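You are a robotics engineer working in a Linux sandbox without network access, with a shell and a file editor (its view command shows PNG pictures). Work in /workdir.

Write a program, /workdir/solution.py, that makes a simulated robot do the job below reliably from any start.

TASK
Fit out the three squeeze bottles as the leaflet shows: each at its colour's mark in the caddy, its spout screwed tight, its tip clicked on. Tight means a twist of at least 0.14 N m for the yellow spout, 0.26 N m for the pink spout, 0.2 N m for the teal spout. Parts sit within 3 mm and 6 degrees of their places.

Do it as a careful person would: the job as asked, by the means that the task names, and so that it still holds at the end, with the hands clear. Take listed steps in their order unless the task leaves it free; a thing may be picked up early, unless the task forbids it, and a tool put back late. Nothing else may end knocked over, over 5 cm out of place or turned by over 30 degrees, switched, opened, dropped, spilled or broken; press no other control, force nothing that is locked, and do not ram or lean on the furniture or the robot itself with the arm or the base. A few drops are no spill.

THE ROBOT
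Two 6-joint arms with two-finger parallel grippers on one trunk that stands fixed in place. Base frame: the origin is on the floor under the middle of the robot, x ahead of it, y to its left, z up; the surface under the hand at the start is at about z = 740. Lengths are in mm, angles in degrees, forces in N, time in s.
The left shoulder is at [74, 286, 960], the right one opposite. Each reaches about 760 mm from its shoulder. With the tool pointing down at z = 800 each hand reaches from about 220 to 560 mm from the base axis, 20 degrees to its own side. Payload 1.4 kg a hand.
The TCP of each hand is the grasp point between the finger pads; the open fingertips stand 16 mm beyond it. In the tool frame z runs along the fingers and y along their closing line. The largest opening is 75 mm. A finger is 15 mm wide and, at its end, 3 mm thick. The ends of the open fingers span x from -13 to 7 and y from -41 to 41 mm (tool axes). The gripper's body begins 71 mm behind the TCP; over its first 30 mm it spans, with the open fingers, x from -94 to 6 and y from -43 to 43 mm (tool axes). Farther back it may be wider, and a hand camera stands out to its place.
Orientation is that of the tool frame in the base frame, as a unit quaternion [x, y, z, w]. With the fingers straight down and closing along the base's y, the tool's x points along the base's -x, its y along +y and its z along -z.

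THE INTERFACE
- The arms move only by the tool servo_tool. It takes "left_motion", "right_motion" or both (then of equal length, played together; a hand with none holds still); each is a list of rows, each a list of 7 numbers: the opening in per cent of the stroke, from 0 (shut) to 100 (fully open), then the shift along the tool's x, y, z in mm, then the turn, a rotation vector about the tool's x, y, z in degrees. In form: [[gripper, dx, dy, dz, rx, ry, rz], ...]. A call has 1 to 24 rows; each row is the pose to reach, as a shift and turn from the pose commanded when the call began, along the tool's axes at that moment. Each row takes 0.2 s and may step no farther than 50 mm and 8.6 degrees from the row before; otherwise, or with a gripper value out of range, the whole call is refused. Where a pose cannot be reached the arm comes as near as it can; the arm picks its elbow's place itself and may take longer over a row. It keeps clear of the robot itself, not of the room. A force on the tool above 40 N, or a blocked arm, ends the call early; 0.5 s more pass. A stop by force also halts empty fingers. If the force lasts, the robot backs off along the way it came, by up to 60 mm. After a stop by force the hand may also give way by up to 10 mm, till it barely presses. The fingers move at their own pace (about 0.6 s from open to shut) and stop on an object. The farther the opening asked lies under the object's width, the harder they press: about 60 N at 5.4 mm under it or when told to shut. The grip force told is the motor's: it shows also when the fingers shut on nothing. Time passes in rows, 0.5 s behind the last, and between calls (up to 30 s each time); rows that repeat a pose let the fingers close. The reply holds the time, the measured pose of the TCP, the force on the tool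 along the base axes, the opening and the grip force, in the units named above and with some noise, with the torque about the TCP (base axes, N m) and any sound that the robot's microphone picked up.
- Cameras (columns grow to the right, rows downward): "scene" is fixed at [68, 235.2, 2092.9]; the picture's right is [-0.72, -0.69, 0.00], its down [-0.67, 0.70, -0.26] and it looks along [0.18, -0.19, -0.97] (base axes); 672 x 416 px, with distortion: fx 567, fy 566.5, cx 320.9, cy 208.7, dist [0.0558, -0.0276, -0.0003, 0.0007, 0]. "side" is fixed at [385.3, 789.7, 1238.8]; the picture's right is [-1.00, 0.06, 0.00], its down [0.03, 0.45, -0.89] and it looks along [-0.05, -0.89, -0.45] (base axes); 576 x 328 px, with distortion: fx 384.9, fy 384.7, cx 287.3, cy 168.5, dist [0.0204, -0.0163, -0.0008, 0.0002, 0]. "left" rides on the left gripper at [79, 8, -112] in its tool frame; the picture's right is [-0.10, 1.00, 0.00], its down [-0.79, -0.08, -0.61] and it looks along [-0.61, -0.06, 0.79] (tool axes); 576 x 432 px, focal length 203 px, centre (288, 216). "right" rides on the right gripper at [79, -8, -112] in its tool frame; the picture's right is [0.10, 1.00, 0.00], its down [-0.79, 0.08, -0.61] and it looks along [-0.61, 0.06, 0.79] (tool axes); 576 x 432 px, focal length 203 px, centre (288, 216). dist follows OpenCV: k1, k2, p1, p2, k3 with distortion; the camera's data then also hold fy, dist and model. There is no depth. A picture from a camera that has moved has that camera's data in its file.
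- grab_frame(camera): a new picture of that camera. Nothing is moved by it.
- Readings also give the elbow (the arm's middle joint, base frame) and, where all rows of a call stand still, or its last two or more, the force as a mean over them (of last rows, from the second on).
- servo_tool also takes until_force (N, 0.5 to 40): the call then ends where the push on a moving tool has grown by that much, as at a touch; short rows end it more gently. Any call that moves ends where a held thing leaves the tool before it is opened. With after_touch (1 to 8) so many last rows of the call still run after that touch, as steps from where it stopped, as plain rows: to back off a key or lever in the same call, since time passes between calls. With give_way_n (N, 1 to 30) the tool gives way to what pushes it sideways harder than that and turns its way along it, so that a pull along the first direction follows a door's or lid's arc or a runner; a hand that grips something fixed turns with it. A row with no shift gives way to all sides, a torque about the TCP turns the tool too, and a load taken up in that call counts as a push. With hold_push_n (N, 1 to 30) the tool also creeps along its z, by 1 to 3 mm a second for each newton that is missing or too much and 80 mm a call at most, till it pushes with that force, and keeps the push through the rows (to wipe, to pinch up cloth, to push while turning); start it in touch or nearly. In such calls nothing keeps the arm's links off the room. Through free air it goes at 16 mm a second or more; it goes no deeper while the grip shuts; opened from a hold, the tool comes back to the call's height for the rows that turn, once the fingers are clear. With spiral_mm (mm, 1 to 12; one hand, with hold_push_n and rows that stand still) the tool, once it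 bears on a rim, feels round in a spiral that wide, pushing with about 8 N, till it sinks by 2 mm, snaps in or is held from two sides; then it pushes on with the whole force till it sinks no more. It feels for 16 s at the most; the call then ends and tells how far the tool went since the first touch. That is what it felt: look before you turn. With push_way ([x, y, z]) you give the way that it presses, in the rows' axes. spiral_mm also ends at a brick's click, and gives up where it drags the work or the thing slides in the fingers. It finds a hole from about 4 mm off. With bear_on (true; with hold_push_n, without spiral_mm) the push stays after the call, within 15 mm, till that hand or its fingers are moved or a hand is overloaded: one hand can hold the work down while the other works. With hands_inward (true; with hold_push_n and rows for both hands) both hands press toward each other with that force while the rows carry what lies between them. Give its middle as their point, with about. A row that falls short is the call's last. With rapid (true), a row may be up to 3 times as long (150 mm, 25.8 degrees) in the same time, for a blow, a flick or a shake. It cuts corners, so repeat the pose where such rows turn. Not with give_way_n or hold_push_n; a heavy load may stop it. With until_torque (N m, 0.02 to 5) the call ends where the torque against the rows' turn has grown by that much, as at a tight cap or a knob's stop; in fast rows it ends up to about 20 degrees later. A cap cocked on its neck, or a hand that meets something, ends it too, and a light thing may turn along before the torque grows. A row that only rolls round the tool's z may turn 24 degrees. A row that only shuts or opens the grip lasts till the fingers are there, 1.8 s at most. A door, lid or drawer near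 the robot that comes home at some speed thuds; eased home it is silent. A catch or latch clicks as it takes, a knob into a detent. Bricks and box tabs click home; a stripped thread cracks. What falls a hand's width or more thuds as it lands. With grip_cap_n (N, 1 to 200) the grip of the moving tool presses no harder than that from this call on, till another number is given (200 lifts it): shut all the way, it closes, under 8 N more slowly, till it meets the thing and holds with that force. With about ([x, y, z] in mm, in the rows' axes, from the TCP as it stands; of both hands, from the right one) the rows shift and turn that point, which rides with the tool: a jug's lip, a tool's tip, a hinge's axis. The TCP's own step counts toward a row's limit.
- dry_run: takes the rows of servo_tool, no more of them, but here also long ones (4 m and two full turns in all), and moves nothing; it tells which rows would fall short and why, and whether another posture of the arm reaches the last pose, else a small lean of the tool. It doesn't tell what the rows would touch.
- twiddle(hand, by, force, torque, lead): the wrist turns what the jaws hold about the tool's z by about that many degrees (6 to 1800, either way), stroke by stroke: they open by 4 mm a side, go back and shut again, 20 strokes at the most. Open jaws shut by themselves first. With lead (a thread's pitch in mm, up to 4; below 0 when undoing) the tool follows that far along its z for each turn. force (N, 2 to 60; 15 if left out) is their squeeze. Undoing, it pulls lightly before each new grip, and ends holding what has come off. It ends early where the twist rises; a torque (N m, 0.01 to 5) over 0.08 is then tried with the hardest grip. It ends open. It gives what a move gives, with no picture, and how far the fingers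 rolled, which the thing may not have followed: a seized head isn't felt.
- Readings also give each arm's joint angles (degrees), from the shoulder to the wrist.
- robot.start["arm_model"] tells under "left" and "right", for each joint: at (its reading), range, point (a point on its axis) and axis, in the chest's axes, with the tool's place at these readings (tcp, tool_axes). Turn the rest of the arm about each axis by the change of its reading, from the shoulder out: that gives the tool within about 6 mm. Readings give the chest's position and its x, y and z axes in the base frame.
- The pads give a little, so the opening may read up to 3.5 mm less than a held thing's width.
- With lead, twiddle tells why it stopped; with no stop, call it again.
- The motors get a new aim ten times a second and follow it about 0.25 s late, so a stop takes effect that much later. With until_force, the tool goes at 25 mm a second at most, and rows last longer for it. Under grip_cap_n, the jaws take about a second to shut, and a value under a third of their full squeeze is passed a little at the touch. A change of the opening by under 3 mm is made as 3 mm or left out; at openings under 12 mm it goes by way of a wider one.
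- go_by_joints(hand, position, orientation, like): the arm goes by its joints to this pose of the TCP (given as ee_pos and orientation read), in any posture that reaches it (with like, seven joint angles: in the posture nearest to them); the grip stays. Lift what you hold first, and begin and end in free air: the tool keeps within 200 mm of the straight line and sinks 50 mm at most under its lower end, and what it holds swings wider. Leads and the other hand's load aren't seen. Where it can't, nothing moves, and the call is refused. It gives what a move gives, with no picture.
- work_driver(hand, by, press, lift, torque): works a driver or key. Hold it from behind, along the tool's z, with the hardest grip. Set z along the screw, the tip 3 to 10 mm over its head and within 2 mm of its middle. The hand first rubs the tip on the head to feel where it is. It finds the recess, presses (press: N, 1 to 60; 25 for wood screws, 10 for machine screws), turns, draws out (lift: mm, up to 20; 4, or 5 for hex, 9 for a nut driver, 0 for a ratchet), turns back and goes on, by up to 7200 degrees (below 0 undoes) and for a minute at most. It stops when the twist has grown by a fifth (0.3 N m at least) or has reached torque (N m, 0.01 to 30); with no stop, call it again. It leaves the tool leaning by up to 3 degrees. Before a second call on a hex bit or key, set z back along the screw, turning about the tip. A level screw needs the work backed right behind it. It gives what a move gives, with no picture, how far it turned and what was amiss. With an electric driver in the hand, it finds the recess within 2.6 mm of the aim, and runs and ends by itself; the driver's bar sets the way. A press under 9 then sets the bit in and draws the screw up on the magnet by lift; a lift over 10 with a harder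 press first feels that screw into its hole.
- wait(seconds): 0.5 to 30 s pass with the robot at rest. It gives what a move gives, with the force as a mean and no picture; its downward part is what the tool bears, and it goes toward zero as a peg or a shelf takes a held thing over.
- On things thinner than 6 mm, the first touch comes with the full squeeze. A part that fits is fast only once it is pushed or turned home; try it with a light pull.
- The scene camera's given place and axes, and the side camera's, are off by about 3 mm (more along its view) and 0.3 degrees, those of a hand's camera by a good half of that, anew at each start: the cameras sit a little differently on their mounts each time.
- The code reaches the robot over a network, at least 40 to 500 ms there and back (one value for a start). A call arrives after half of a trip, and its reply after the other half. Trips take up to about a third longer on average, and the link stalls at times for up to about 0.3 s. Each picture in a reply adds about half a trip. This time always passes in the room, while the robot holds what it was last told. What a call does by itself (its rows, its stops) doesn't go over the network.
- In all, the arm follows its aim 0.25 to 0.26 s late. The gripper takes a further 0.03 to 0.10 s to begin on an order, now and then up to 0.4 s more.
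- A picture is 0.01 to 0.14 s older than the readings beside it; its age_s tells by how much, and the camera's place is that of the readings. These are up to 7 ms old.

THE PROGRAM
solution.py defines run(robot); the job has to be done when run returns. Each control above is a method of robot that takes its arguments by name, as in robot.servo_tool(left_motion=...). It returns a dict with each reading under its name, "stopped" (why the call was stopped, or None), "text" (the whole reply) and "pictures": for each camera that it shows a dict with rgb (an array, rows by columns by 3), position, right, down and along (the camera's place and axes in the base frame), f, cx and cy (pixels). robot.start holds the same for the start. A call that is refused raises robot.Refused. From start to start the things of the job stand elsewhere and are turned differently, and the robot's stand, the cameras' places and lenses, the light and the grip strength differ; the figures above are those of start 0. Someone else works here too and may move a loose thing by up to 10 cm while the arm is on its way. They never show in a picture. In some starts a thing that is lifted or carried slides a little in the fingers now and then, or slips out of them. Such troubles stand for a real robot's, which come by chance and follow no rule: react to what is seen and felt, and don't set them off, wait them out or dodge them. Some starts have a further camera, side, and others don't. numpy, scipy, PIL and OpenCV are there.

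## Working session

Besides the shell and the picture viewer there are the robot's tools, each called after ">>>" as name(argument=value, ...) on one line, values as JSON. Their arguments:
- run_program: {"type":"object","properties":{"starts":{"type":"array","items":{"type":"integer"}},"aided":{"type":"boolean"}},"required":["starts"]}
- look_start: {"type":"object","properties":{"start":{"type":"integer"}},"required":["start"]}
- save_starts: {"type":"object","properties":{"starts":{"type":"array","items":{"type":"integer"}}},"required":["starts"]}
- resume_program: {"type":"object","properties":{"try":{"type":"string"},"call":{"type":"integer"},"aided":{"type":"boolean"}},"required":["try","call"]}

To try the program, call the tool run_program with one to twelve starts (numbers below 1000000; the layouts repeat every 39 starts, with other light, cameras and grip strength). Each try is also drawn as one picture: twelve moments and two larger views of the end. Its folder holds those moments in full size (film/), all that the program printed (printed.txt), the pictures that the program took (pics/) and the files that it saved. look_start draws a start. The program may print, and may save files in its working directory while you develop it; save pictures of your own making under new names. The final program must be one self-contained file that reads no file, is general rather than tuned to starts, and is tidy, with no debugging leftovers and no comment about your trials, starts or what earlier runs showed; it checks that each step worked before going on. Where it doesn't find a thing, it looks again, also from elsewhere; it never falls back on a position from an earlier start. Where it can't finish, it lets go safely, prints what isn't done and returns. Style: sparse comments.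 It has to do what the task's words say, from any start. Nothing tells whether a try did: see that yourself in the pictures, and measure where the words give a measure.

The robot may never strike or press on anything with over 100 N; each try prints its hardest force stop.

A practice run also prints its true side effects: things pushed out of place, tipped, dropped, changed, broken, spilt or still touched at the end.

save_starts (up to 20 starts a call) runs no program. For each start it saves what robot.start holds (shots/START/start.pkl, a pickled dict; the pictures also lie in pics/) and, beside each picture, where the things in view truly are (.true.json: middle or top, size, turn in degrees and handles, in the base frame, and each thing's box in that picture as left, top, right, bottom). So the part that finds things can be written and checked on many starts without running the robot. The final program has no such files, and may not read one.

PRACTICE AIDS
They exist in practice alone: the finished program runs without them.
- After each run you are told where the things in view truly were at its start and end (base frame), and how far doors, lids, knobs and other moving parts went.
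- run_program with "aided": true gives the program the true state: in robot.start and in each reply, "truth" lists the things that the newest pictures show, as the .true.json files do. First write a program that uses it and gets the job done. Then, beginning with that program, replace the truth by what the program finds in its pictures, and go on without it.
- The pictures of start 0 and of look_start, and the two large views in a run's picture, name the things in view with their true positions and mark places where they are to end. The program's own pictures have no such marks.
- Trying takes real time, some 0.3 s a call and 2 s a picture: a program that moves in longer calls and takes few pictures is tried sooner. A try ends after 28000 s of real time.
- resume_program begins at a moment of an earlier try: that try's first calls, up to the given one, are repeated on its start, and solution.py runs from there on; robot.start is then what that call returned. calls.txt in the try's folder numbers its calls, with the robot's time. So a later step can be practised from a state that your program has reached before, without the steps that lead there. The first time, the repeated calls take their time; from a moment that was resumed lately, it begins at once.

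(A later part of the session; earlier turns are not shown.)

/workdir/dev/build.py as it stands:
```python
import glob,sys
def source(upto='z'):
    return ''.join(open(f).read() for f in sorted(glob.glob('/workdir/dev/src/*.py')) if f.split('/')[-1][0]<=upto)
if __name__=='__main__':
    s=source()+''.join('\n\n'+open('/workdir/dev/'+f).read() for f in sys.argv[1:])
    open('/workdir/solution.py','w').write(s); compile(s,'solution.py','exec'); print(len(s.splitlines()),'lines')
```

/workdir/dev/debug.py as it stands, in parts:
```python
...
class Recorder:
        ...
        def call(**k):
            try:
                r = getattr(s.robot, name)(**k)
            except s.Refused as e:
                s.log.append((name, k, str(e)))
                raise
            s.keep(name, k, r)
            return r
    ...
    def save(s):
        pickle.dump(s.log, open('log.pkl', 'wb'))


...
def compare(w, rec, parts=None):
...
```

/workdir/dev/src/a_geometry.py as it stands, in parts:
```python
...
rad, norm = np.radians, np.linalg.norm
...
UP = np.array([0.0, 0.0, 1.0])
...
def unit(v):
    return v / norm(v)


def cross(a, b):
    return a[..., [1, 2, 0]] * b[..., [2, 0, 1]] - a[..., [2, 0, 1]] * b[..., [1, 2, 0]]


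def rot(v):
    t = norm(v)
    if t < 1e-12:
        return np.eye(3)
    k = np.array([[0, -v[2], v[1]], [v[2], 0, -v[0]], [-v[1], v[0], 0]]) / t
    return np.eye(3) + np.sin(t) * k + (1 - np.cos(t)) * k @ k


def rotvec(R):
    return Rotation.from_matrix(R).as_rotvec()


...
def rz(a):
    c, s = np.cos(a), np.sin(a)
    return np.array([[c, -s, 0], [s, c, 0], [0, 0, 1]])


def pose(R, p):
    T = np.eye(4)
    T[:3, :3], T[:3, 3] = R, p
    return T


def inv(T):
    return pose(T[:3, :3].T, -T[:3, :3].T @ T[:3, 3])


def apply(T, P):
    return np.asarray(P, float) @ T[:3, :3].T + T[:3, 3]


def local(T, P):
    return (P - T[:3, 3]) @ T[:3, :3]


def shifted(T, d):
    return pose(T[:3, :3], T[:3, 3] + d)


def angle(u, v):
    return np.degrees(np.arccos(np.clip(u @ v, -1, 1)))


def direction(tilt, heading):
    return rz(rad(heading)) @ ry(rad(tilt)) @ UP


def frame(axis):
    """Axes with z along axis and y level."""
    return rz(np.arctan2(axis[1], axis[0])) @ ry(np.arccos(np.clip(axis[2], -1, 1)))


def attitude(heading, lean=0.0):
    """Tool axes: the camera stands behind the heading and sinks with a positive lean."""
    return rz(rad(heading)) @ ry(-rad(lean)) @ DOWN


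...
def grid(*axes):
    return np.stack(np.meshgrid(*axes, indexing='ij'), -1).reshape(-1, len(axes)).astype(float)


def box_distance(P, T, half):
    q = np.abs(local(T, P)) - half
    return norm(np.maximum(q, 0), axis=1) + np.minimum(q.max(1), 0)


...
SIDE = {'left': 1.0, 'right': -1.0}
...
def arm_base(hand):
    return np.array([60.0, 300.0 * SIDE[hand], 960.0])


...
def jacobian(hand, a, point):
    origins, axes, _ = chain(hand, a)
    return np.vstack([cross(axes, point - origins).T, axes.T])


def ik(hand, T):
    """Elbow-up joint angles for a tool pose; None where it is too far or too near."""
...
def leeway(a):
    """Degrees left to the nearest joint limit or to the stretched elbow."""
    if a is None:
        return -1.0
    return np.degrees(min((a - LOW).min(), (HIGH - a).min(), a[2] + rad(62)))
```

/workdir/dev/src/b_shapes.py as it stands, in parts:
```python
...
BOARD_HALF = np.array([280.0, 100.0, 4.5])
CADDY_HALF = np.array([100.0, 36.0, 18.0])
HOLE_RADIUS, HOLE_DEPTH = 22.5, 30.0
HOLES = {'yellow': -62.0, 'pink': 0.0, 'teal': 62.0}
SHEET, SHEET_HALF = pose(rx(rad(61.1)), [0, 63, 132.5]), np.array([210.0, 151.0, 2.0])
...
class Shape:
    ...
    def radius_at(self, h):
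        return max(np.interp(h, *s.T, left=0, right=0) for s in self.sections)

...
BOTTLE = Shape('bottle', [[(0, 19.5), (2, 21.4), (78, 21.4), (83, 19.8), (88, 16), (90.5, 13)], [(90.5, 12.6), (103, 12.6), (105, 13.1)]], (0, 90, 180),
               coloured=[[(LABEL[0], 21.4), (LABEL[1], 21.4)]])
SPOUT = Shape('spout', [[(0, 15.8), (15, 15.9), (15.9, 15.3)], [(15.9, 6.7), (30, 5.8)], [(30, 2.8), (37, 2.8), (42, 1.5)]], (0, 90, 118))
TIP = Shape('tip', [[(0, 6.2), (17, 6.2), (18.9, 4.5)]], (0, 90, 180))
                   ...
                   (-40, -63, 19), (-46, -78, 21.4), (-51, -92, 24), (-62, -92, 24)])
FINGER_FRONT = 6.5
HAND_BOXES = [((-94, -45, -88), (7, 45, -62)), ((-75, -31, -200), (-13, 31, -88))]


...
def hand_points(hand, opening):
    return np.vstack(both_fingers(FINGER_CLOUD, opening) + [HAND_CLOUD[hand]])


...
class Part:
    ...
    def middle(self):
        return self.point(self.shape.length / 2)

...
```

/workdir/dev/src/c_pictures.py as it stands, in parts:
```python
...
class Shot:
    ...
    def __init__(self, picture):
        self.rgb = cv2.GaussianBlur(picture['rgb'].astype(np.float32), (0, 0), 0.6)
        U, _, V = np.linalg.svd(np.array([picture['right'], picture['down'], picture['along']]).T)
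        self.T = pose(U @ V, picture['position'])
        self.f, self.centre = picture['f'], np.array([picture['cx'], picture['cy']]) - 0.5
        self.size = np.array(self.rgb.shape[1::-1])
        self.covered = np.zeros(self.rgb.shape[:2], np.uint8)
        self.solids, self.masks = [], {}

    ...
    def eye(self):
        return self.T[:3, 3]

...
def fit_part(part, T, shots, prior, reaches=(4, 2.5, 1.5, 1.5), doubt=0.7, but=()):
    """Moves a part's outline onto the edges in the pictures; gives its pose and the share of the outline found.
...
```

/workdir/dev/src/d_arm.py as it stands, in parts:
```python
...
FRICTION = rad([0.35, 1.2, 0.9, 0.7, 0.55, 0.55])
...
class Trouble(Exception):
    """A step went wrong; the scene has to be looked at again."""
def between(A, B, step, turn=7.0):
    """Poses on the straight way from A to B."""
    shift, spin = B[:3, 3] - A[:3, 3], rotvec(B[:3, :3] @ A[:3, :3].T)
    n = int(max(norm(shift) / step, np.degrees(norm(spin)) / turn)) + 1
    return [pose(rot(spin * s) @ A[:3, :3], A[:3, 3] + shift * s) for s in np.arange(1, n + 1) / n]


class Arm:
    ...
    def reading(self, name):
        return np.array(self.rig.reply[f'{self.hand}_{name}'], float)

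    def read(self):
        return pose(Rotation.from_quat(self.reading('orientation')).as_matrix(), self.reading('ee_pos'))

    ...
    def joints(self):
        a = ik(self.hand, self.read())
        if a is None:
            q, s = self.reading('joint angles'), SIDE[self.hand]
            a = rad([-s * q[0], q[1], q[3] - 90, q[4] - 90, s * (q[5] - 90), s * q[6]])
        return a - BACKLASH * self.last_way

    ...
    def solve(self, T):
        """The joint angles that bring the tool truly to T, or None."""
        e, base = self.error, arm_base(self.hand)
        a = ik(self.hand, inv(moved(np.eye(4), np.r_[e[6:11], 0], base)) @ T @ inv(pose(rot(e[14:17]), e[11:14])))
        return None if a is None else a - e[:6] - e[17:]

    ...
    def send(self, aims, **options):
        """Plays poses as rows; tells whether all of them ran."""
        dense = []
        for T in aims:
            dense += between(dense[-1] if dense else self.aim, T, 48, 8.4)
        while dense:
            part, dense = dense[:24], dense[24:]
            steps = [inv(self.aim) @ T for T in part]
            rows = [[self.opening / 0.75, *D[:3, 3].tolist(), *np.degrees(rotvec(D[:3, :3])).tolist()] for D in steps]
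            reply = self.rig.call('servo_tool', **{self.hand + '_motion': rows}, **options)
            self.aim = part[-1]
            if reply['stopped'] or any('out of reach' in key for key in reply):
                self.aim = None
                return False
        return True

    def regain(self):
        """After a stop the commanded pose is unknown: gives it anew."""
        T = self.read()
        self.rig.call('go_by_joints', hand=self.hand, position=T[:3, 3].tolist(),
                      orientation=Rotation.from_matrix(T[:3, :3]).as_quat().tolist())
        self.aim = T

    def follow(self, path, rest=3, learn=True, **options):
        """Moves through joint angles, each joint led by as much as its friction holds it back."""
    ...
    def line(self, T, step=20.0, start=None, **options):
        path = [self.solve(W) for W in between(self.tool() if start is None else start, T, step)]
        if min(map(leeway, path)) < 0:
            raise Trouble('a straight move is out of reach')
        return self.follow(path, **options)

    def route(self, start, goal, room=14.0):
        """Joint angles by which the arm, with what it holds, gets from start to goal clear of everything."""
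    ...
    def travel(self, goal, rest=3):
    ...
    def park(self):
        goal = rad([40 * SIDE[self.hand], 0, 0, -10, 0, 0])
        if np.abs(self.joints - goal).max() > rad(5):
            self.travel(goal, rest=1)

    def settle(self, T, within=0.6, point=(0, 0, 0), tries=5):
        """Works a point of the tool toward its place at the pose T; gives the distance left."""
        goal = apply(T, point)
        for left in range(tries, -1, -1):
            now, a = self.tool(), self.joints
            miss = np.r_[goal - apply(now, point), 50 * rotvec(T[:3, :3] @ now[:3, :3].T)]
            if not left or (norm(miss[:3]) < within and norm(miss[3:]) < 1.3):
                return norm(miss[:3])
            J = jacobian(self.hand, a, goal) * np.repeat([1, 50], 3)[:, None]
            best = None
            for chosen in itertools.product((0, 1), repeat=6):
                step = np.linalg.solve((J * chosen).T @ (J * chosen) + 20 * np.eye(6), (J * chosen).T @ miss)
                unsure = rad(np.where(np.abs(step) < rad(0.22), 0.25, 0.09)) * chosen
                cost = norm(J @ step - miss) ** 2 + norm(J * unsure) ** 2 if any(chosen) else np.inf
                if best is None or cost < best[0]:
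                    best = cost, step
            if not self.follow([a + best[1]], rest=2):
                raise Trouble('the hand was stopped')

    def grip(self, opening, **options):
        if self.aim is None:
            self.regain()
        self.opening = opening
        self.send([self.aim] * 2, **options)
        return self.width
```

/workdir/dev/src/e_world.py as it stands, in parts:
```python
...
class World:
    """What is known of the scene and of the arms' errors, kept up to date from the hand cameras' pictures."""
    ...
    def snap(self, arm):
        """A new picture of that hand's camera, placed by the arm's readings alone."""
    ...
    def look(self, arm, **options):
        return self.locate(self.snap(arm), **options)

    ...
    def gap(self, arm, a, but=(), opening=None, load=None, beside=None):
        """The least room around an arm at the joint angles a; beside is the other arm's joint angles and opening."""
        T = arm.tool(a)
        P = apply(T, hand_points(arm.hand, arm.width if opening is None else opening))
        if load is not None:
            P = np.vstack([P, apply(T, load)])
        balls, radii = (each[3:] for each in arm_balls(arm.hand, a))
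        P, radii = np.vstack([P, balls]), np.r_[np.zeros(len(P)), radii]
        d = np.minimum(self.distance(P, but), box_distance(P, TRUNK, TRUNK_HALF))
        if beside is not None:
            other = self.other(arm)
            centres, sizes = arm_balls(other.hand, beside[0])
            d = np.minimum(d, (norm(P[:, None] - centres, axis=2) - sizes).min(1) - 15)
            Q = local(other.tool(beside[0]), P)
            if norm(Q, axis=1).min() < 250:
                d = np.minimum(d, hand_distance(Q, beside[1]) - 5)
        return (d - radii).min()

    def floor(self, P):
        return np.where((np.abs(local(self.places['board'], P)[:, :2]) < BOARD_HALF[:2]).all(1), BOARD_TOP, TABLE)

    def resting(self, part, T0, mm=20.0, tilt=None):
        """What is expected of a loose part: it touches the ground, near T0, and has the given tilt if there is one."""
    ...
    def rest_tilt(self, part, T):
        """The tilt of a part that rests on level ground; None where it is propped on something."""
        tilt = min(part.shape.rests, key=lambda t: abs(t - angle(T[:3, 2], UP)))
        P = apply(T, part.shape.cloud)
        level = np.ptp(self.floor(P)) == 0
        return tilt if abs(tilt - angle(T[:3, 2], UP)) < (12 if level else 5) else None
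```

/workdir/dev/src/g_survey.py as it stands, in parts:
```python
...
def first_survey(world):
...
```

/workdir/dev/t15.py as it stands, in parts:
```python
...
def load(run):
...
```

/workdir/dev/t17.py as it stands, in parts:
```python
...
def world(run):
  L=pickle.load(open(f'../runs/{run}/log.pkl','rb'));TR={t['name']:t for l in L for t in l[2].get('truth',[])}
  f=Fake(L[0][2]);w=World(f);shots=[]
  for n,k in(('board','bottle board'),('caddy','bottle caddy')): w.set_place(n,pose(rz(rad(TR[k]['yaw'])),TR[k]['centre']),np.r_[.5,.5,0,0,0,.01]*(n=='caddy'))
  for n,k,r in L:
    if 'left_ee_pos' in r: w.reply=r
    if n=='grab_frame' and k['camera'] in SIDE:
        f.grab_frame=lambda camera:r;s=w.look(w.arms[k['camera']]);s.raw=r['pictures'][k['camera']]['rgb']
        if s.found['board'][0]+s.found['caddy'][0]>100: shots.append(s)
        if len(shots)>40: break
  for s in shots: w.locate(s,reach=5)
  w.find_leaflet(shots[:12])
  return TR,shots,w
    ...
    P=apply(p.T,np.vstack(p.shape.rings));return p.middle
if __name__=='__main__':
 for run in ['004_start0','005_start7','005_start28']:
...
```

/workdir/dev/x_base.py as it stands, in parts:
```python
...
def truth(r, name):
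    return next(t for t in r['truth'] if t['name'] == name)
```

```bash
cd /workdir/dev; cat > replay.py <<'E'
import build,pickle,sys,time;exec(build.source());exec(open('/workdir/dev/debug.py').read())
class Done(BaseException): pass
class Replay:
    class Refused(Exception): pass
    def __init__(s,run):
        s.L=pickle.load(open(f'/workdir/runs/{run}/log.pkl','rb'));s.i=0;s.truth={};s.start=s.next('start')
    def next(s,name):
        if s.i>=len(s.L): raise Done
        n,k,r=s.L[s.i];s.i+=1
        if n!=name: print('diverged at',s.i,n,name);raise Done
        if isinstance(r,str): raise s.Refused(r)
        r=dict(r)
        for t in r.get('truth',[]): s.truth[t['name']]=t
        if 'pictures' in r: r['pictures']={c:dict(p,rgb=cv2.imdecode(p['rgb'],1)) for c,p in r['pictures'].items()}
        return r
    def __getattr__(s,name): return lambda **k:s.next(name)
def rd(r,h): return pose(Rotation.from_quat(r[h+'_orientation']).as_matrix(),r[h+'_ee_pos'])
def row(x): return pose(rot(rad(x[4:7])),x[1:4])
E
cat > t19.py <<'E'
from replay import *
for run in sys.argv[1:]:
    L=Replay(run).L;aim={h:rd(L[0][2],h) for h in SIDE};last=L[0][2];on=0
    for n,k,r in L[1:]:
        if n=='go_by_joints': aim[k['hand']]=pose(Rotation.from_quat(k['orientation']).as_matrix(),k['position']);on=1;print(r['text'][-200:].replace('\n',' '))
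        if n=='servo_tool':
            h=list(k)[0][:-7];aim[h]=aim[h]@row(k[h+'_motion'][-1])
            if on==0 and h=='right' or 0<on<22:
                c,m,m0=ik(h,aim[h]),ik(h,rd(r,h)),ik(h,rd(last,h));print(len(k[h+'_motion']),'cmd-before',np.degrees(c-m0).round(2),'moved',np.degrees(m-m0).round(2),'lag',np.degrees(c-m).round(2));on+=on>0
        if 'left_ee_pos' in r: last=r
E
python t19.py 007_start26; grep -n -A2 -B2 go_by ../runs/007_start26/calls.txt | cut -c1-150
```

```text
8 cmd-before [ 20.57   2.15   1.5    4.38   2.23 -10.91] moved [ 20.39   1.29   0.64   4.25   1.82 -10.73] lag [ 0.18  0.85  0.86  0.13  0.41 -0.19]
14 cmd-before [-48.26 -15.54  13.31  -4.65  -3.2   23.57] moved [-47.81 -14.41  12.52  -3.96  -2.63  23.1 ] lag [-0.45 -1.14  0.79 -0.68 -0.57  0.47]
8 cmd-before [  4.39  11.31  -8.5  -18.38   1.1    6.41] moved [  4.5   10.68  -7.82 -17.23   0.37   5.43] lag [-0.11  0.63 -0.68 -1.15  0.73  0.97]
13 cmd-before [19.49  6.19 -5.77  6.64  6.46 36.06] moved [19.27  5.54 -5.03  6.    5.87 35.44] lag [ 0.22  0.65 -0.74  0.63  0.58  0.62]
16 cmd-before [ 18.59  -3.47   3.11 -11.11 -15.56 -62.23] moved [ 18.18  -2.03   2.44 -10.19 -14.84 -61.51] lag [ 0.41 -1.44  0.67 -0.92 -0.72 -0.72]
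16 cmd-before [-71.76 -16.52  -3.07  25.67   9.43  25.56] moved [-71.4  -15.85  -1.33  24.36   8.57  25.11] lag [-0.36 -0.67 -1.74  1.32  0.86  0.45]
1 right_joint angles: [-40.3, -0.9, 0.0, 90.4, 79.5, 90.0, -0.5] right_elbow: [72.1, -310.0, 1223.9] chest position: [-0.2, -0.2, 959.9] chest axes: [[1.0, 0.0, 0.0], [0.0, 1.0, 0.0], [0.0, 0.0, 1.0]]
3 cmd-before [ 2.66 -1.7  -0.01  1.14 -1.28 -2.87] moved [ 2.32 -1.28 -0.04  0.38 -0.76 -2.5 ] lag [ 0.34 -0.42  0.03  0.75 -0.52 -0.37]
3 cmd-before [-0.05  1.9  -0.01  0.88  1.1   0.11] moved [-0.21  1.03  0.02  0.14  0.36  0.06] lag [ 0.17  0.88 -0.03  0.74  0.74  0.05]
3 cmd-before [ 0.63 -0.03 -0.01 -0.12  0.04  0.11] moved [ 0.28 -0.05 -0.02  0.04 -0.14 -0.01] lag [ 0.35  0.02  0.01 -0.16  0.18  0.12]
3 cmd-before [-0.03 -0.03 -0.01 -0.12  0.9   0.11] moved [-0.06 -0.06  0.06 -0.07  0.16  0.05] lag [ 0.03  0.04 -0.07 -0.04  0.74  0.07]
3 cmd-before [-0.03 -0.03 -0.01 -0.12  0.06 -0.66] moved [-0.05  0.08 -0.08  0.07 -0.15 -0.09] lag [ 0.01 -0.1   0.07 -0.18  0.21 -0.58]
3 cmd-before [-0.03 -1.96  1.63 -0.12  0.06  0.04] moved [-0.21 -0.76  0.64  0.01  0.06  0.1 ] lag [ 0.18 -1.21  0.99 -0.13 -0.   -0.06]
3 cmd-before [-0.03 -0.11  0.05  0.96  0.06 -0.89] moved [-0.09  0.08 -0.01  0.33  0.08 -0.39] lag [ 0.05 -0.19  0.06  0.63 -0.02 -0.5 ]
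3 cmd-before [-0.03 -0.11  0.05 -0.13  0.96  1.42] moved [ 0.09  0.   -0.03  0.02  0.08  1.  ] lag [-0.12 -0.12  0.08 -0.15  0.88  0.42]
3 cmd-before [-0.03 -0.11  0.05 -0.13  0.14 -1.15] moved [-0.01  0.02  0.01 -0.02 -0.04 -0.46] lag [-0.03 -0.13  0.05 -0.11  0.18 -0.69]
3 cmd-before [-0.03 -0.11  0.05 -0.13  0.14 -0.85] moved [ 0.13 -0.05  0.04 -0.   -0.07 -0.64] lag [-0.17 -0.07  0.01 -0.13  0.21 -0.21]
3 cmd-before [-0.03 -1.5   1.15 -0.13  0.14  0.07] moved [-0.03 -0.61  0.5   0.01  0.04  0.03] lag [-0.   -0.88  0.65 -0.14  0.09  0.04]
3 cmd-before [-0.03 -0.08 -0.   -0.13  0.14 -0.57] moved [ 0.07  0.1  -0.08  0.08 -0.06 -0.17] lag [-0.11 -0.18  0.07 -0.22  0.19 -0.4 ]
3 cmd-before [-0.03 -0.08 -0.   -0.13  0.14  0.07] moved [-0.02  0.01  0.02 -0.02  0.    0.02] lag [-0.02 -0.08 -0.02 -0.11  0.13  0.06]
3 cmd-before [-0.03 -0.08 -0.   -0.13  0.14  0.07] moved [ 0.    0.01 -0.03  0.02  0.    0.  ] lag [-0.03 -0.08  0.03 -0.15  0.14  0.07]
3 cmd-before [-0.03 -0.08 -0.   -0.13  0.14  0.07] moved [ 0.03 -0.    0.03 -0.02 -0.01 -0.03] lag [-0.07 -0.07 -0.03 -0.11  0.14  0.1 ]
3 cmd-before [ 0.8   1.76 -2.32  1.26  0.14 -0.87] moved [ 0.28  0.79 -1.11  0.5   0.13 -0.29] lag [ 0.53  0.97 -1.21  0.76  0.   -0.58]
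3 cmd-before [ 0.01 -0.04 -1.32 -0.11  0.14 -0.86] moved [-0.14 -0.06 -0.06  0.01  0.01 -0.37] lag [ 0.15  0.02 -1.25 -0.11  0.12 -0.49]
3 cmd-before [ 0.69 -0.04 -1.38 -0.11  0.14  1.07] moved [ 0.35  0.06 -0.06  0.    0.02  0.53] lag [ 0.35 -0.09 -1.32 -0.11  0.12  0.54]
3 cmd-before [-0.01 -0.04 -0.26 -0.11  0.14  0.74] moved [-0.07 -0.03  0.05 -0.02  0.01  0.07] lag [ 0.07 -0.01 -0.32 -0.08  0.12  0.67]
3 cmd-before [-0.01 -0.04 -1.53 -0.11  0.14  0.1 ] moved [-0.1   0.04 -0.67  0.01 -0.04 -0.04] lag [ 0.1  -0.07 -0.86 -0.12  0.18  0.14]
3 cmd-before [-0.01 -0.04  1.28 -0.11 -1.21  0.1 ] moved [-0.04  0.05 -0.03  0.05 -0.5   0.09] lag [ 0.04 -0.09  1.3  -0.16 -0.72  0.01]
23-23 39.9 s servo_tool
24-24 40.0 s grab_frame
25:25 50.9 s go_by_joints
26-26 52.0 s servo_tool
27-27 53.2 s servo_tool
```

```bash
cd /workdir/dev; cat > t20.py <<'E'
from replay import *
def feed(run,count=12):
    """World with the first pictures of a log, whatever moves lay between."""
    R=Replay(run);w=World(R);shots=[]
    while R.i<len(R.L) and len(shots)<count:
        n,k,_=R.L[R.i]
        if n=='grab_frame': shots.append(w.snap(w.arms[k['camera']]))
        else: w.reply=R.next(n)
    for n,k,r in R.L:
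        if n=='grab_frame' :
            for t in r.get('truth',[]): R.truth.setdefault(t['name'],t)
    return R,w,shots
def surveyed(run,count=12):
    R,w,shots=feed(run,count)
    import replay
    w.snap=lambda arm:None;it=iter(shots[:2]);w.snap=lambda arm:next(it);replay.look_round=lambda w,l:shots[2:]
    t0=time.time();_,sure=first_survey(w);del w.snap
    return R,w,shots,sure,time.time()-t0
if __name__=='__main__':
  for run in sys.argv[1:]:
    R,w,shots,sure,t=surveyed(run);print(run,sure,round(t),compare(w,R).replace('yellow ','y').replace('pink ','p').replace('teal ','t'))
E
python t20.py 007_start{3,7,15,26,31,34}
```

```text
007_start3 True 11 ybottle: 0.59 [0.3 0.4 0.3] t0/0 | pbottle: 0.79 [ 0.   0.3 -0.1] t58/57 | tbottle: 0.72 [-0.4  0.4  0.3] t0/0 | yspout: 0.68 [ 0.7 -0.8 -0.3] t90/90 | pspout: 0.82 [-0.  -0.6 -1.4] t118/118 | tspout: 0.69 [-0.1 -0.3 -0.4] t90/90 | ytip: 0.70 [-1.3  0.9 -0.3] t90/88 | ptip: 0.79 [-0.2  1.   0.4] t102/90 | ttip: 0.67 [-0.1 -0.5 -0.8] t131/127 | caddy [-0.5  0.  -0.5] yaw 0.2 t0/0
007_start7 True 14 ybottle: 0.62 [ 1.5 -0.5  0.5] t0/0 | pbottle: 0.73 [ 1.3 -0.1  0.3] t0/0 | tbottle: 0.62 [1.  0.9 0.3] t0/0 | yspout: 0.72 [-1.2 -1.3 -0.4] t90/90 | pspout: 0.79 [-1.7  0.9 -0.4] t90/90 | tspout: 0.64 [ 0.1 -1.6 -0.8] t90/90 | ytip: NOT FOUND | ptip: 0.72 [0.7 1.1 0.3] t180/180 | ttip: 0.71 [ 0.4 -0.1 -0.1] t90/90 | caddy [ 0.5 -0.3 -0.5] yaw 0.0 t0/0
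007_start15 True 14 ybottle: 0.56 [ 0.1 -0.1  0.7] t0/0 | pbottle: 0.73 [-0.2  0.7  0.2] t0/0 | tbottle: 0.59 [-0.9  0.6  0.1] t0/0 | yspout: 0.77 [ 0.3 -0.9 -1.4] t118/118 | pspout: 0.75 [-1.1 -0.  -0.4] t90/90 | tspout: 0.68 [ 0.9 -0.  -0.8] t90/90 | ytip: 0.66 [-0.6 -0.8  0.6] t49/56 | ptip: 0.70 [-0.4 -0.7  0. ] t90/88 | ttip: 0.69 [-0.3 -1.5 -0.3] t90/90 | caddy [-0.5 -0.1 -0.5] yaw -0.2 t0/0
007_start26 True 15 ybottle: 0.61 [ 0.3 -0.3  0.5] t0/0 | pbottle: 0.73 [0.6 0.7 0.3] t0/0 | tbottle: 0.68 [-0.5  0.6  0.5] t0/0 | yspout: 0.73 [-1.4  0.1 -1. ] t90/90 | pspout: 0.77 [-1.7  0.3 -0.6] t90/90 | tspout: 0.71 [-0.9 -0.6 -0.7] t90/90 | ytip: NOT FOUND | ptip: 0.73 [-0.4  0.8 -0. ] t90/90 | ttip: 0.58 [-1.8 -0.   2.3] t122/90 | caddy [-1.4  0.  -0.5] yaw -0.3 t0/0
007_start31 True 16 ybottle: 0.61 [-0.4 -0.3 -0. ] t0/0 | pbottle: 0.79 [ 0.3  1.  -0. ] t90/90 | tbottle: 0.64 [-0.6  0.2  0.1] t0/0 | yspout: 0.65 [-0.1 -1.5 -0.6] t102/100 | pspout: 0.74 [ 0.5 -1.  -0.4] t90/90 | tspout: 0.69 [ 0.5 -0.9 -0.6] t90/90 | ytip: 0.58 [-1.   0.3 -0.1] t100/88 | ptip: 0.70 [ 0.1  0.6 -0.6] t90/90 | ttip: 0.68 [ 0.   0.1 -0.5] t90/90 | caddy [ 0.5 -1.  -1.4] yaw 0.2 t6/7
007_start34 True 12 ybottle: 0.60 [-1.1  0.5  0.5] t0/0 | pbottle: 0.60 [-1.   0.6  0. ] t0/0 | tbottle: 0.60 [-1.3  0.7  0.1] t0/0 | yspout: 0.66 [ 2.1 -0.8 -0.6] t90/90 | pspout: 0.75 [ 1.1 -0.7 -0.9] t90/90 | tspout: 0.68 [ 1.8 -0.3 -0.9] t90/90 | ytip: 0.55 [-0.2 -0.6 -0.1] t90/90 | ptip: 0.61 [ 0.   0.3 -0.1] t90/88 | ttip: 0.63 [-1.1 -1.   0.3] t87/90 | caddy [-1.1  1.1 -1. ] yaw 0.3 t13/12
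```

```bash
cd /workdir/dev
python - <<'E'
s=open('src/e_world.py').read()
s=s.replace('''        P = apply(T, hand_points(arm.hand, arm.width if opening is None else opening))
''','''        P = hand_points(arm.hand, arm.width if opening is None else opening)
        P = apply(T, P) + np.outer(P[:, 2] > 5, UP * FINGERTIP_ALLOWANCE)
''')
open('src/e_world.py','w').write(s)
s=open('src/b_shapes.py').read()
s=s.replace("FINGER_FRONT = 6.5\n","FINGER_FRONT = 6.5\nFINGERTIP_ALLOWANCE = 3.0\n")
open('src/b_shapes.py','w').write(s)
s=open('src/d_arm.py').read()
a=s.index("    def settle(self");b=s.index("    def grip(self")
s=s[:a]+'''    def settle(self, T, within=0.7, point=(0, 0, 0), axis=UP, along=1.0, tries=5):
        """Works a point of the tool toward its place at the pose T; gives the miss that is left.

        A miss in the direction of the axis counts only by the share along, and a turn about it hardly at all."""
        goal, on_axis = apply(T, point), np.outer(axis, axis)
        W = np.zeros((6, 6))
        W[:3, :3], W[3:, 3:] = np.eye(3) - (1 - along) * on_axis, 28 * np.eye(3) - 18 * on_axis
        for left in range(tries, -1, -1):
            now, a = self.tool(), self.joints
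            miss = W @ np.r_[goal - apply(now, point), rotvec(T[:3, :3] @ now[:3, :3].T)]
            if not left or max(norm(miss[:3]), norm(miss[3:])) < within:
                return norm(miss[:3])
            J, options = W @ jacobian(self.hand, a, goal), []
            for chosen in list(itertools.product((0, 1), repeat=6))[1:]:
                step = np.linalg.solve((J * chosen).T @ (J * chosen) + 20 * np.eye(6), (J * chosen).T @ miss)
                if (np.abs(step) > rad(0.12)).sum() == sum(chosen):
                    unsure = np.maximum(FRICTION / 2.5 - np.abs(step), FRICTION / 6) * chosen
                    options.append((norm(J @ step - miss) ** 2 + norm(J * unsure) ** 2, step))
            if not options:
                return norm(miss[:3])
            if not self.follow([a + min(options, key=lambda o: o[0])[1]], rest=2):
                raise Trouble('the hand was stopped')

'''+s[b:]
open('src/d_arm.py','w').write(s)
E
cat > src/h_plan.py <<'E'


# ---------------------------------------------------------------- planning grasps

# For each shape: where on its axis it is gripped, how far that lies beyond the TCP, the squeeze,
# and how far from upright it may be let go.
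GRIP_HEIGHT = {BOTTLE: 66.0, SPOUT: 8.5, TIP: 11.5}
GRIP_DEPTHS = {BOTTLE: (4.0,), SPOUT: (9.0, 12.0), TIP: (9.0, 11.0, 13.0)}
SQUEEZE = {BOTTLE: 25.0, SPOUT: 30.0, TIP: 30.0}
RELEASE_TILTS = {BOTTLE: (0,), SPOUT: (0, 8, 16, 24), TIP: (0, 5, 10)}
ROOM, APPROACH = 4.0, 32.0


class Grasp:
    """A way to hold a part: lean is the tool's lean when the part is upright."""

    def __init__(self, arm, shape, lean, depth, height=None):
        self.arm, self.shape, self.lean, self.depth = arm, shape, lean, depth
        self.height = GRIP_HEIGHT[shape] if height is None else height
        self.point = np.array([1.0, 0, depth])
        self.on_part = pose(attitude(0, lean), UP * self.height) @ pose(np.eye(3), -self.point)
        self.width = 2 * shape.radius_at(self.height)

    def tool(self, T, spin):
        return T @ pose(rz(rad(spin)), [0, 0, 0]) @ self.on_part


def backed(T, mm):
    return shifted(T, -mm * T[:3, 2])


def best_tool(world, grasp, part, T, spins, clear, way=None, but=(), spare=4.0):
    """The best tool pose for a grasp on a part at T, as (cost, pose), or None.

    The fingers stand clear by so many millimetres a side; way is the shift from which the part is brought."""
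    arm, options = grasp.arm, []
    for spin in spins:
        tool = grasp.tool(T, spin)
        a = arm.solve(tool)
        if leeway(a) > spare:
            options.append((10 / leeway(a) + abs(a[5]) / 3 + abs(a[4]) / 3, a, tool))
    best, opening = None, grasp.width + 2 * clear
    for cost, a, tool in sorted(options, key=lambda o: o[0]):
        if best and cost >= best[0]:
            break
        gap = world.gap(arm, a, but=(part, *but), opening=opening)
        if gap < ROOM:
            continue
        others = [arm.solve(W) for W in (backed(tool, APPROACH), shifted(tool, UP * 25 if way is None else way))]
        if min(map(leeway, others)) > 1.5 and all(world.gap(arm, q, but=(part, *but), opening=opening) > ROOM for q in others):
            wider = world.gap(arm, a, but=(part, *but), opening=opening + 12)
            cost += 2 / gap + (wider < ROOM) * 0.6
            if not best or cost < best[0]:
                best = cost, tool
    return best


def upright(T):
    return angle(T[:3, 2], UP) < 15


def spins_for(T):
    return range(0, 360, 15) if angle(T[:3, 2], UP) % 165 < 15 else (0, 180, -12, 12, 168, 192)


def laid(world, shape, spot, axis):
    """The pose of a part that is set down with its middle over the spot."""
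    T = pose(frame(axis), np.r_[spot, 0] - axis * shape.length / 2)
    return shifted(T, UP * (world.floor(np.r_[spot, 0][None])[0] - apply(T, shape.cloud)[:, 2].min()))


def free_spots(world, part, radius):
    """Level places with so much room around them, each with the room that it has."""
    spots = grid(np.arange(230, 620, 15), np.arange(-450, 451, 15), [0])
    spots[:, 2] = world.floor(spots)
    edge = np.abs(box_distance(spots * [1, 1, 0], world.places['board'] * [[1], [1], [0], [1]] + np.diag([0, 0, 1, 0]),
                               BOARD_HALF + [0, 0, 500]))
    on_table = local(world.places['board'], spots)[:, 1] * np.sign(world.places['board'][0, 1]) > -BOARD_HALF[1] - 15
    spots = spots[(edge > radius + 6) & on_table]
    room = np.full(len(spots), 90.0)
    for other in world.parts.values():
        if other is not part and other.T is not None:
            room = np.minimum(room, norm(spots[:, None, :2] - apply(other.T, other.shape.cloud[::3])[:, :2], axis=2).min(1))
    room = np.minimum(room, box_distance(spots + UP * 10, world.places['caddy'], CADDY_HALF))
    room = np.minimum(room, box_distance(spots, world.places['leaflet'] @ SHEET, SHEET_HALF))
    keep = room > radius + 14
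    return spots[keep, :2], room[keep] - radius


class Planner:
    """Finds the next move that brings a part nearer to its place: straight there, or to where it can be gripped anew."""

    def __init__(self, world, part, goal, way, leans, but=(), hands=tuple(SIDE)):
        self.world, self.part, self.shape = world, part, part.shape
        self.finals, self.direct_from = [], {}
        for hand in hands:
            found = 0
            for lean in leans:
                for depth in GRIP_DEPTHS[self.shape][:2]:
                    grasp = Grasp(world.arms[hand], self.shape, lean, depth)
                    place = best_tool(world, grasp, part, goal, range(0, 360, 15), 3, way, but, spare=7.0)
                    if place:
                        self.finals.append((place[0] + abs(lean) / 15, grasp, place[1]))
                        found += 1
                if found >= 4:
                    break
        self.finals.sort(key=lambda f: f[0])

    def pick(self, grasp, T):
        return best_tool(self.world, grasp, self.part, T, spins_for(T), 5)

    def direct(self, T):
        best = None
        for cost, grasp, place in self.finals if upright(T) else ():
            pick = (not best or cost < best[0]) and self.pick(grasp, T)
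            if pick and (not best or cost + pick[0] < best[0]):
                best = cost + pick[0], grasp, pick[1], place
        return best

    def spots(self, T, radius, count):
        """Free spots, the handy ones first and no two close together."""
        spots, room = free_spots(self.world, self.part, radius)
        hands = [min(SIDE, key=lambda hand: norm(arm_base(hand) - T[:3, 3])), self.finals[0][1].arm.hand]
        cost = norm(spots - T[:2, 3], axis=1) / 250 + 25 / room
        for hand in hands:
            cost += ((norm(spots - arm_base(hand)[:2], axis=1) - 330) / 130) ** 2
        chosen = []
        for spot in spots[np.argsort(cost)]:
            if len(chosen) < count and all(norm(spot - other) > 40 for other in chosen):
                chosen.append(spot)
        return chosen

    def picks(self, T):
        tilt = angle(T[:3, 2], UP)
        leans = {round(sign * tilt + lean) for sign in (1, -1) for lean in np.arange(-48, 61, 4 if tilt > 15 else 12)}
        found = []
        for arm in self.world.arms.values():
            for lean in leans:
                for depth in GRIP_DEPTHS[self.shape]:
                    grasp = Grasp(arm, self.shape, (lean + 180) % 360 - 180, depth)
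                    pick = self.pick(grasp, T)
                    if pick:
                        found.append((pick[0] + depth / 8, grasp, pick[1]))
        return sorted(found, key=lambda f: f[0])

    def standing_move(self, T, picks):
        """A move that leaves the part upright where it can be taken to its place."""
        best, tried = None, 0
        picks = [pick for pick in picks if -75 < pick[1].lean < 85]
        for spot in self.spots(T, self.shape.radius, 14) if picks else ():
            key = tuple(spot)
            if key not in self.direct_from:
                self.direct_from[key] = self.direct(laid(self.world, self.shape, spot, UP))
            if not self.direct_from[key]:
                continue
            for tilt in RELEASE_TILTS[self.shape]:
                for cost, grasp, pick in picks:
                    cost += self.direct_from[key][0] / 2 + tilt / 12
                    lean = grasp.lean - np.sign(grasp.lean) * tilt
                    if (best and cost + 0.8 >= best[0]) or not -50 < lean < 72:
                        continue
                    for place in self.places(grasp, spot, np.sign(grasp.lean) * tilt):
                        if not best or cost + place[0] < best[0]:
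                            best = cost + place[0], grasp, pick, place[1]
            tried += bool(best)
            if tried == 3:
                break
        return best

    def places(self, grasp, spot, tilt):
        radial = np.degrees(np.arctan2(*(spot - arm_base(grasp.arm.hand)[:2])[::-1]))
        for heading in radial + np.array([0, -30, 30, -65, 65, -100, 100]):
            T = laid(self.world, self.shape, spot, direction(tilt, heading))
            place = best_tool(self.world, grasp, self.part, T, [0 if tilt > 0 else 180] if tilt else [heading], 4)
            if place:
                yield place

    def lying_move(self, T, picks):
        """A move that leaves the part lying where it can be stood up."""
        for spot in self.spots(T, np.hypot(self.shape.length / 2, self.shape.radius), 10):
            for arm, sign in itertools.product(sorted(self.world.arms.values(), key=lambda a: norm(arm_base(a.hand)[:2] - spot)), (1,)):
                radial = np.degrees(np.arctan2(*(spot - arm_base(arm.hand)[:2])[::-1]))
                for heading in radial + np.array([180, 135, -135, 90, -90, 45, -45, 0]):
                    S = laid(self.world, self.shape, spot, direction(90, heading))
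                    moves = []
                    for cost, grasp, pick in picks[:40]:
                        place = best_tool(self.world, grasp, self.part, S, (0, 180), 4)
                        if place:
                            moves.append((cost + place[0], grasp, pick, place[1]))
                    if moves and self.standing_move(S, self.picks(S)):
                        return min(moves, key=lambda m: m[0])
        return None

    def next_move(self):
        """Gives whether the move is the last, the grasp, and the tool's poses at its start and end."""
        if not self.finals:
            raise Trouble(f'no hand reaches the place of the {self.part}')
        T = self.part.T
        move = self.direct(T)
        if move:
            return (True, *move[1:])
        picks = self.picks(T)
        move = self.standing_move(T, picks) or self.lying_move(T, picks)
        if not move:
            raise Trouble(f'no way to take the {self.part}')
        return (False, *move[1:])
E
cat > t21.py <<'E'
from t20 import *
def hole(w,c): return w.places['caddy']@pose(np.eye(3),[HOLES[c],0,CADDY_HALF[2]-HOLE_DEPTH])
def desc(T): 
    R=T[:3,:3];return '%s l%d'%(T[:3,3].round().astype(int),angle(-R[:,2],UP)*np.sign(-R[2,0]))
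for run in sys.argv[1:]:
    R,w,shots,sure,t=surveyed(run);print(run)
    for (c,sh),p in w.parts.items():
        if p.T is None: continue
        goal=hole(w,c)@pose(np.eye(3),UP*{BOTTLE:0,SPOUT:91,TIP:121}[sh]);t0=time.time()
        try:
            pl=Planner(w,p,goal,goal[:3,2]*{BOTTLE:45,SPOUT:28,TIP:25}[sh],(0,10,-10,20,30,40,50),but=[q for q in w.parts.values() if q.colour==c and q.fitted])
            out=''
            for k in range(4):
                last,g,A,B=pl.next_move();out+=f' [{g.arm.hand[0]} {g.lean} {desc(A)} > {desc(B)}]'
                N=B@inv(g.on_part);p.T=N
                if last: break
                ax=N[:3,2];p.T=laid(w,sh,p.middle[:2],UP if p.tilt<35 else ax)
            p.fitted=True
        except Trouble as e: out=str(e)
        print(' ',str(p)[:1],sh.name[0],'%.1fs'%(time.time()-t0),out)
E
python t21.py 007_start{3,7}
```

```text
007_start3
  y b 0.2s  [l 30 [541 212 819] l30 > [556  11 825] l30]
  p b 5.7s  [l 94 [629 319 795] l37 > [391 419 765] l4] [l 58 [390 421 764] l-32 > [392 374 809] l58] [l 0 [396 375 810] l0 > [520  61 825] l0]
  t b 0.3s  [l 0 [453 228 819] l0 > [483 109 825] l0]
  y s 4.1s  [r 70 [ 482 -199  773] l-21 > [387 -66 768] l54] [l 30 [391 -56 768] l29 > [553  14 865] l30]
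  p s 4.3s  [r 82 [ 345 -192  766] l-36 > [384 -25 770] l57] [l 20 [393 -13 769] l19 > [516  61 866] l20]
  t s 8.0s  [r -98 [ 529 -118  774] l-8 > [425 -47 774] l-7] [l -38 [414 -46 773] l52 > [389  39 766] l-38] [l 10 [394  46 769] l10 > [481 110 866] l10]
  y t 1.9s no way to take the yellow tip
  p t 19.9s  [l -102 [400 163 768] l-3 > [396 211 768] l-11] [l 50 [385 204 765] l-40 > [386 212 770] l50] [l 20 [392 211 771] l19 > [517  61 898] l20]
  t t 2.9s no way to take the teal tip
007_start7
  y b 0.3s  [l 0 [438 237 819] l0 > [394 142 825] l0]
  p b 0.6s  [l 0 [475 336 819] l0 > [388  80 825] l0]
  t b 0.4s  [l 0 [291 301 819] l0 > [382  18 825] l0]
  y s 3.6s  [r 62 [ 309 -205  763] l-29 > [303 -68 766] l54] [l 0 [306 -61 770] l0 > [394 142 867] l0]
  p s 4.7s  [r 82 [ 258 -105  776] l-15 > [272 -60 770] l57] [l 0 [276 -46 770] l0 > [388  80 866] l0]
  t s 6.8s  [r 50 [436 -60 773] l-40 > [275  36 766] l50] [l 0 [276  44 770] l0 > [382  18 866] l0]
  p t 13.0s no way to take the pink tip
  t t 1.2s no way to take the teal tip
```

```bash
cd /workdir/dev; cat > src/i_handle.py <<'E'


# ---------------------------------------------------------------- taking and setting down

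def go(world, arm, T):
    """Brings a hand to a pose; the other one makes way if it must."""
    a, other = arm.solve(T), world.other(arm)
    if leeway(a) < 0:
        raise Trouble(f'the {arm.hand} hand does not reach')
    if not other.held and (norm(other.tool()[:3, 3] - T[:3, 3]) < 380 or not arm.route(arm.joints, a)):
        other.park()
    arm.travel(a)


def look_at_loose(world, arm, part, reaches=(7, 4, 2.5, 1.5, 1.5)):
    """Measures a loose part from close by; gives the motion by which it was off."""
    shot, old = world.look(arm), part.T
    T, share = fit_part(part, old, [shot], world.resting(part, old, 5, world.rest_tilt(part, old)), reaches, 0.1)
    note('loose', part, share, T[:3, 3] - old[:3, 3], angle(T[:3, 2], old[:3, 2]))
    if share < 0.35:
        part.T = None
        raise Trouble(f'the {part} is not where it was')
    part.T = T
    return T @ inv(old)


def look_at_held(world, arm, shot, mm=1.5, degrees=2.0):
    """Measures how the part sits in the fingers; gives the share of its outline that was found."""
    part, tool, expected = arm.held, shot.T @ inv(arm.camera), arm.grasp
    grip = UP * GRIP_HEIGHT[part.shape]

    def prior(T):
        G = inv(tool) @ T
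        return np.r_[(apply(G, grip) - apply(expected, grip)) / [mm, 0.4, mm],
                     (G[:3, 2] - expected[:3, 2]) / rad([degrees, 0.7, degrees])]

    T, share = fit_part(part, tool @ expected, [shot], prior, (6, 4, 2.5, 1.5, 1.5), 0.05)
    G = inv(tool) @ T
    note('held', part, share, apply(G, grip) - apply(expected, grip), np.degrees(G[:3, 2] - expected[:3, 2]))
    arm.grasp, part.T = G, arm.tool() @ G
    return share


def take(world, part, grasp, tool):
    arm = grasp.arm
    roomy = [clear for clear in (5, 8, 11)
             if clear == 5 or world.gap(arm, arm.solve(tool), (part,), grasp.width + 2 * clear) > ROOM]
    arm.opening = min(grasp.width + 2 * roomy[-1], 75)
    go(world, arm, backed(tool, APPROACH))
    tool = look_at_loose(world, arm, part) @ tool
    arm.line(backed(tool, 14), 8)
    tool = look_at_loose(world, arm, part, (3, 2, 1.5)) @ tool
    arm.settle(backed(tool, 14), 1.5, grasp.point, tool[:3, 2], 0.3, tries=2)
    arm.line(tool, 5)
    miss = arm.settle(tool, 0.9, grasp.point, tries=4)
    before = inv(arm.tool()) @ part.T
    width = arm.grip(0, grip_cap_n=SQUEEZE[part.shape])
    note('gripped', part, miss, width, arm.reading('gripper_force'))
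    if not grasp.width - 5 < width < grasp.width + 3:
        arm.grip(grasp.width + 10)
        arm.line(backed(arm.tool(), APPROACH))
        part.T = None
        raise Trouble(f'the grip missed the {part}')
    axis = unit(before[:3, 2] * [1, 0, 1])
    point = apply(before, UP * grasp.height) * [1, 0, 1]
    arm.held, arm.grasp = part, pose(rot(cross(before[:3, 2], axis)) @ before[:3, :3], point - grasp.height * axis)
    arm.line(shifted(arm.tool(), UP * 25), 8)
    look_at_held(world, arm, world.look(arm))


def let_go(world, arm, clear=4.0):
    part = arm.held
    arm.grip(min(max(arm.width, 2 * part.shape.radius_at(GRIP_HEIGHT[part.shape])) + 2 * clear, 75))
    arm.held = None
    return part


def set_down(world, grasp, tool):
    arm, part = grasp.arm, grasp.arm.held
    planned = tool @ inv(grasp.on_part)
    tool = shifted(tool, (apply(planned, UP * part.shape.length / 2) - apply(tool @ arm.grasp, UP * part.shape.length / 2)))
    P = apply(tool @ arm.grasp, part.shape.cloud)
    tool = shifted(tool, -UP * (P[:, 2] - world.floor(P)).min())
    go(world, arm, shifted(tool, UP * 22))
    look_at_held(world, arm, world.look(arm))
    P = apply(tool @ arm.grasp, part.shape.cloud)
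    tool = shifted(tool, -UP * (P[:, 2] - world.floor(P)).min())
    arm.line(tool, 5)
    miss = arm.settle(tool, 0.8, grasp.point, UP, 1.0, tries=3)
    note('down', part, miss, apply(arm.tool() @ arm.grasp, part.shape.cloud)[:, 2].min(), part.tilt)
    let_go(world, arm)
    rest = min(part.shape.rests, key=lambda t: abs(t - part.tilt))
    part.T = laid(world, part.shape, part.middle[:2], direction(rest, np.degrees(np.arctan2(part.axis[1], part.axis[0]))))
    arm.line(backed(arm.tool(), APPROACH), 6)
    look_at_loose(world, arm, part, (10, 6, 4, 2.5, 1.5))
E
python - <<'E'
s=open('/workdir/dev/debug.py').read()
s+='''

NOTES = []


def note(*a):
    NOTES.append(' '.join('%.2f' % x if isinstance(x, float) else str(np.round(x, 1)) if isinstance(x, np.ndarray) else str(x) for x in a))


def save_notes():
    open('notes.txt', 'w').write('\\n'.join(NOTES) + '\\n')
'''
open('/workdir/dev/debug.py','w').write(s)
E
cat > e_common.py <<'E'
def hole(w, c): return w.places['caddy'] @ pose(np.eye(3), [HOLES[c], 0, CADDY_HALF[2] - HOLE_DEPTH])
def tr(rec, p):
    t = rec.truth.get(str(p).replace('bottle', 'squeeze bottle')); return 'true %s y%d t%d' % (t['centre'], t['yaw'], t['tilt'])
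def bring(w, rec, p, goal, way, but, leans=(0, 10, -10, 20, 30, 40, 50), hands=tuple(SIDE)):
    for k in range(5):
        last, g, A, B = Planner(w, p, goal, way, leans, but, hands).next_move()
        note('move', last, g.arm.hand, g.lean, g.depth, A[:3, 3], B[:3, 3], 'call', len(rec.log))
        take(w, p, g, A)
        if last: return g, B
        set_down(w, g, B); note(tr(rec, p))
def tool_for(arm, goal, B):
    """Tool pose near B that puts the held part at goal."""
    T = B @ arm.grasp; R = rot(cross(T[:3, 2], goal[:3, 2]))
    return pose(R @ T[:3, :3], goal[:3, 3]) @ inv(arm.grasp)
def state(w, arm, tag=''):
    r = w.reply; h = arm.hand
    note(tag, 'tool', arm.tool()[:3, 3], 'F', np.array(r.get(h + '_mean force', r[h + '_wrist_force'])), 'M', r[h + '_ft_torque'], 'w', arm.width, r['stopped'], [v for k, v in r.items() if 'sound' in k or 'hear' in k])
E
cat > e2.py <<'E'
def run(robot):
    rec = Recorder(robot)
    try:
        import os; note(os.path.exists('/workdir/dev/build.py'), os.getcwd())
        w = World(rec); first_survey(w); note(compare(w, rec))
        c = min(HOLES, key=lambda c: norm(hole(w, c)[:2, 3] - arm_base('right')[:2]))
        b, s, t = (w.parts[c, k] for k in (BOTTLE, SPOUT, TIP))
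        g, B = bring(w, rec, b, hole(w, c), UP * 45, []); arm = g.arm
        go(w, arm, shifted(tool_for(arm, hole(w, c), B), UP * 45))
        for up in (45, 35):
            look_at_held(w, arm, w.look(arm)); T = shifted(tool_for(arm, hole(w, c), B), UP * 35)
            note('settle', arm.settle(T, 0.6, arm.grasp[:3, 3], UP, 0.3))
        for up in (25, 15, 8, 4, 0, -4):
            arm.line(shifted(tool_for(arm, hole(w, c), B), UP * up), 4, learn=up > 10); state(w, arm, 'in %d' % up)
        w.look(arm); note(tr(rec, b), b.T[:3, 3])
        let_go(w, arm); arm.line(backed(arm.tool(), 60), 8); w.look(arm); note(tr(rec, b))
        b.T = hole(w, c); b.T[2, 3] = rec.truth[c + ' squeeze bottle']['centre'][2] - 52.3
        goal = shifted(b.T, UP * 91)
        g, B = bring(w, rec, s, goal, UP * 28, [b]); arm = g.arm
        go(w, arm, shifted(tool_for(arm, goal, B), UP * 28))
        for k in range(2):
            shot = w.look(arm); look_at_held(w, arm, shot); old = b.T
            b.T, share = fit_part(b, old, [shot], lambda T: np.r_[(T[:3, 3] - old[:3, 3]) / [2, 2, .3], T[:2, 2] / .01], doubt=.1); note('bottle', share, b.T[:3, 3] - old[:3, 3])
            goal = b.T @ pose(np.eye(3), UP * 91)
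            note('settle', arm.settle(shifted(tool_for(arm, goal, B), UP * 18), 0.5, arm.grasp[:3, 3], UP, 0.3))
        w.look(arm); note('CALL', len(rec.log), tr(rec, s), tr(rec, b))
        for up in (13, 9, 5, 0, -5):
            arm.line(shifted(tool_for(arm, goal, B), UP * up), 3, learn=False); state(w, arm, 'on %d' % up); w.look(arm); note(tr(rec, s), tr(rec, b))
        note('CALL', len(rec.log))
        for k in range(2):
            r = w.call('twiddle', hand=arm.hand, by=180, force=20, lead=3); arm.aim = None; note(r['text'].split('\n')[-3:], [k for k in r if not k.startswith(('left_', 'right_'))]); w.look(arm); note(tr(rec, s), tr(rec, b))
    except Exception:
        note(traceback.format_exc()[-600:])
    finally:
        rec.save(); save_notes()
E
python build.py debug.py e_common.py e2.py
```

```text
1637 lines
```

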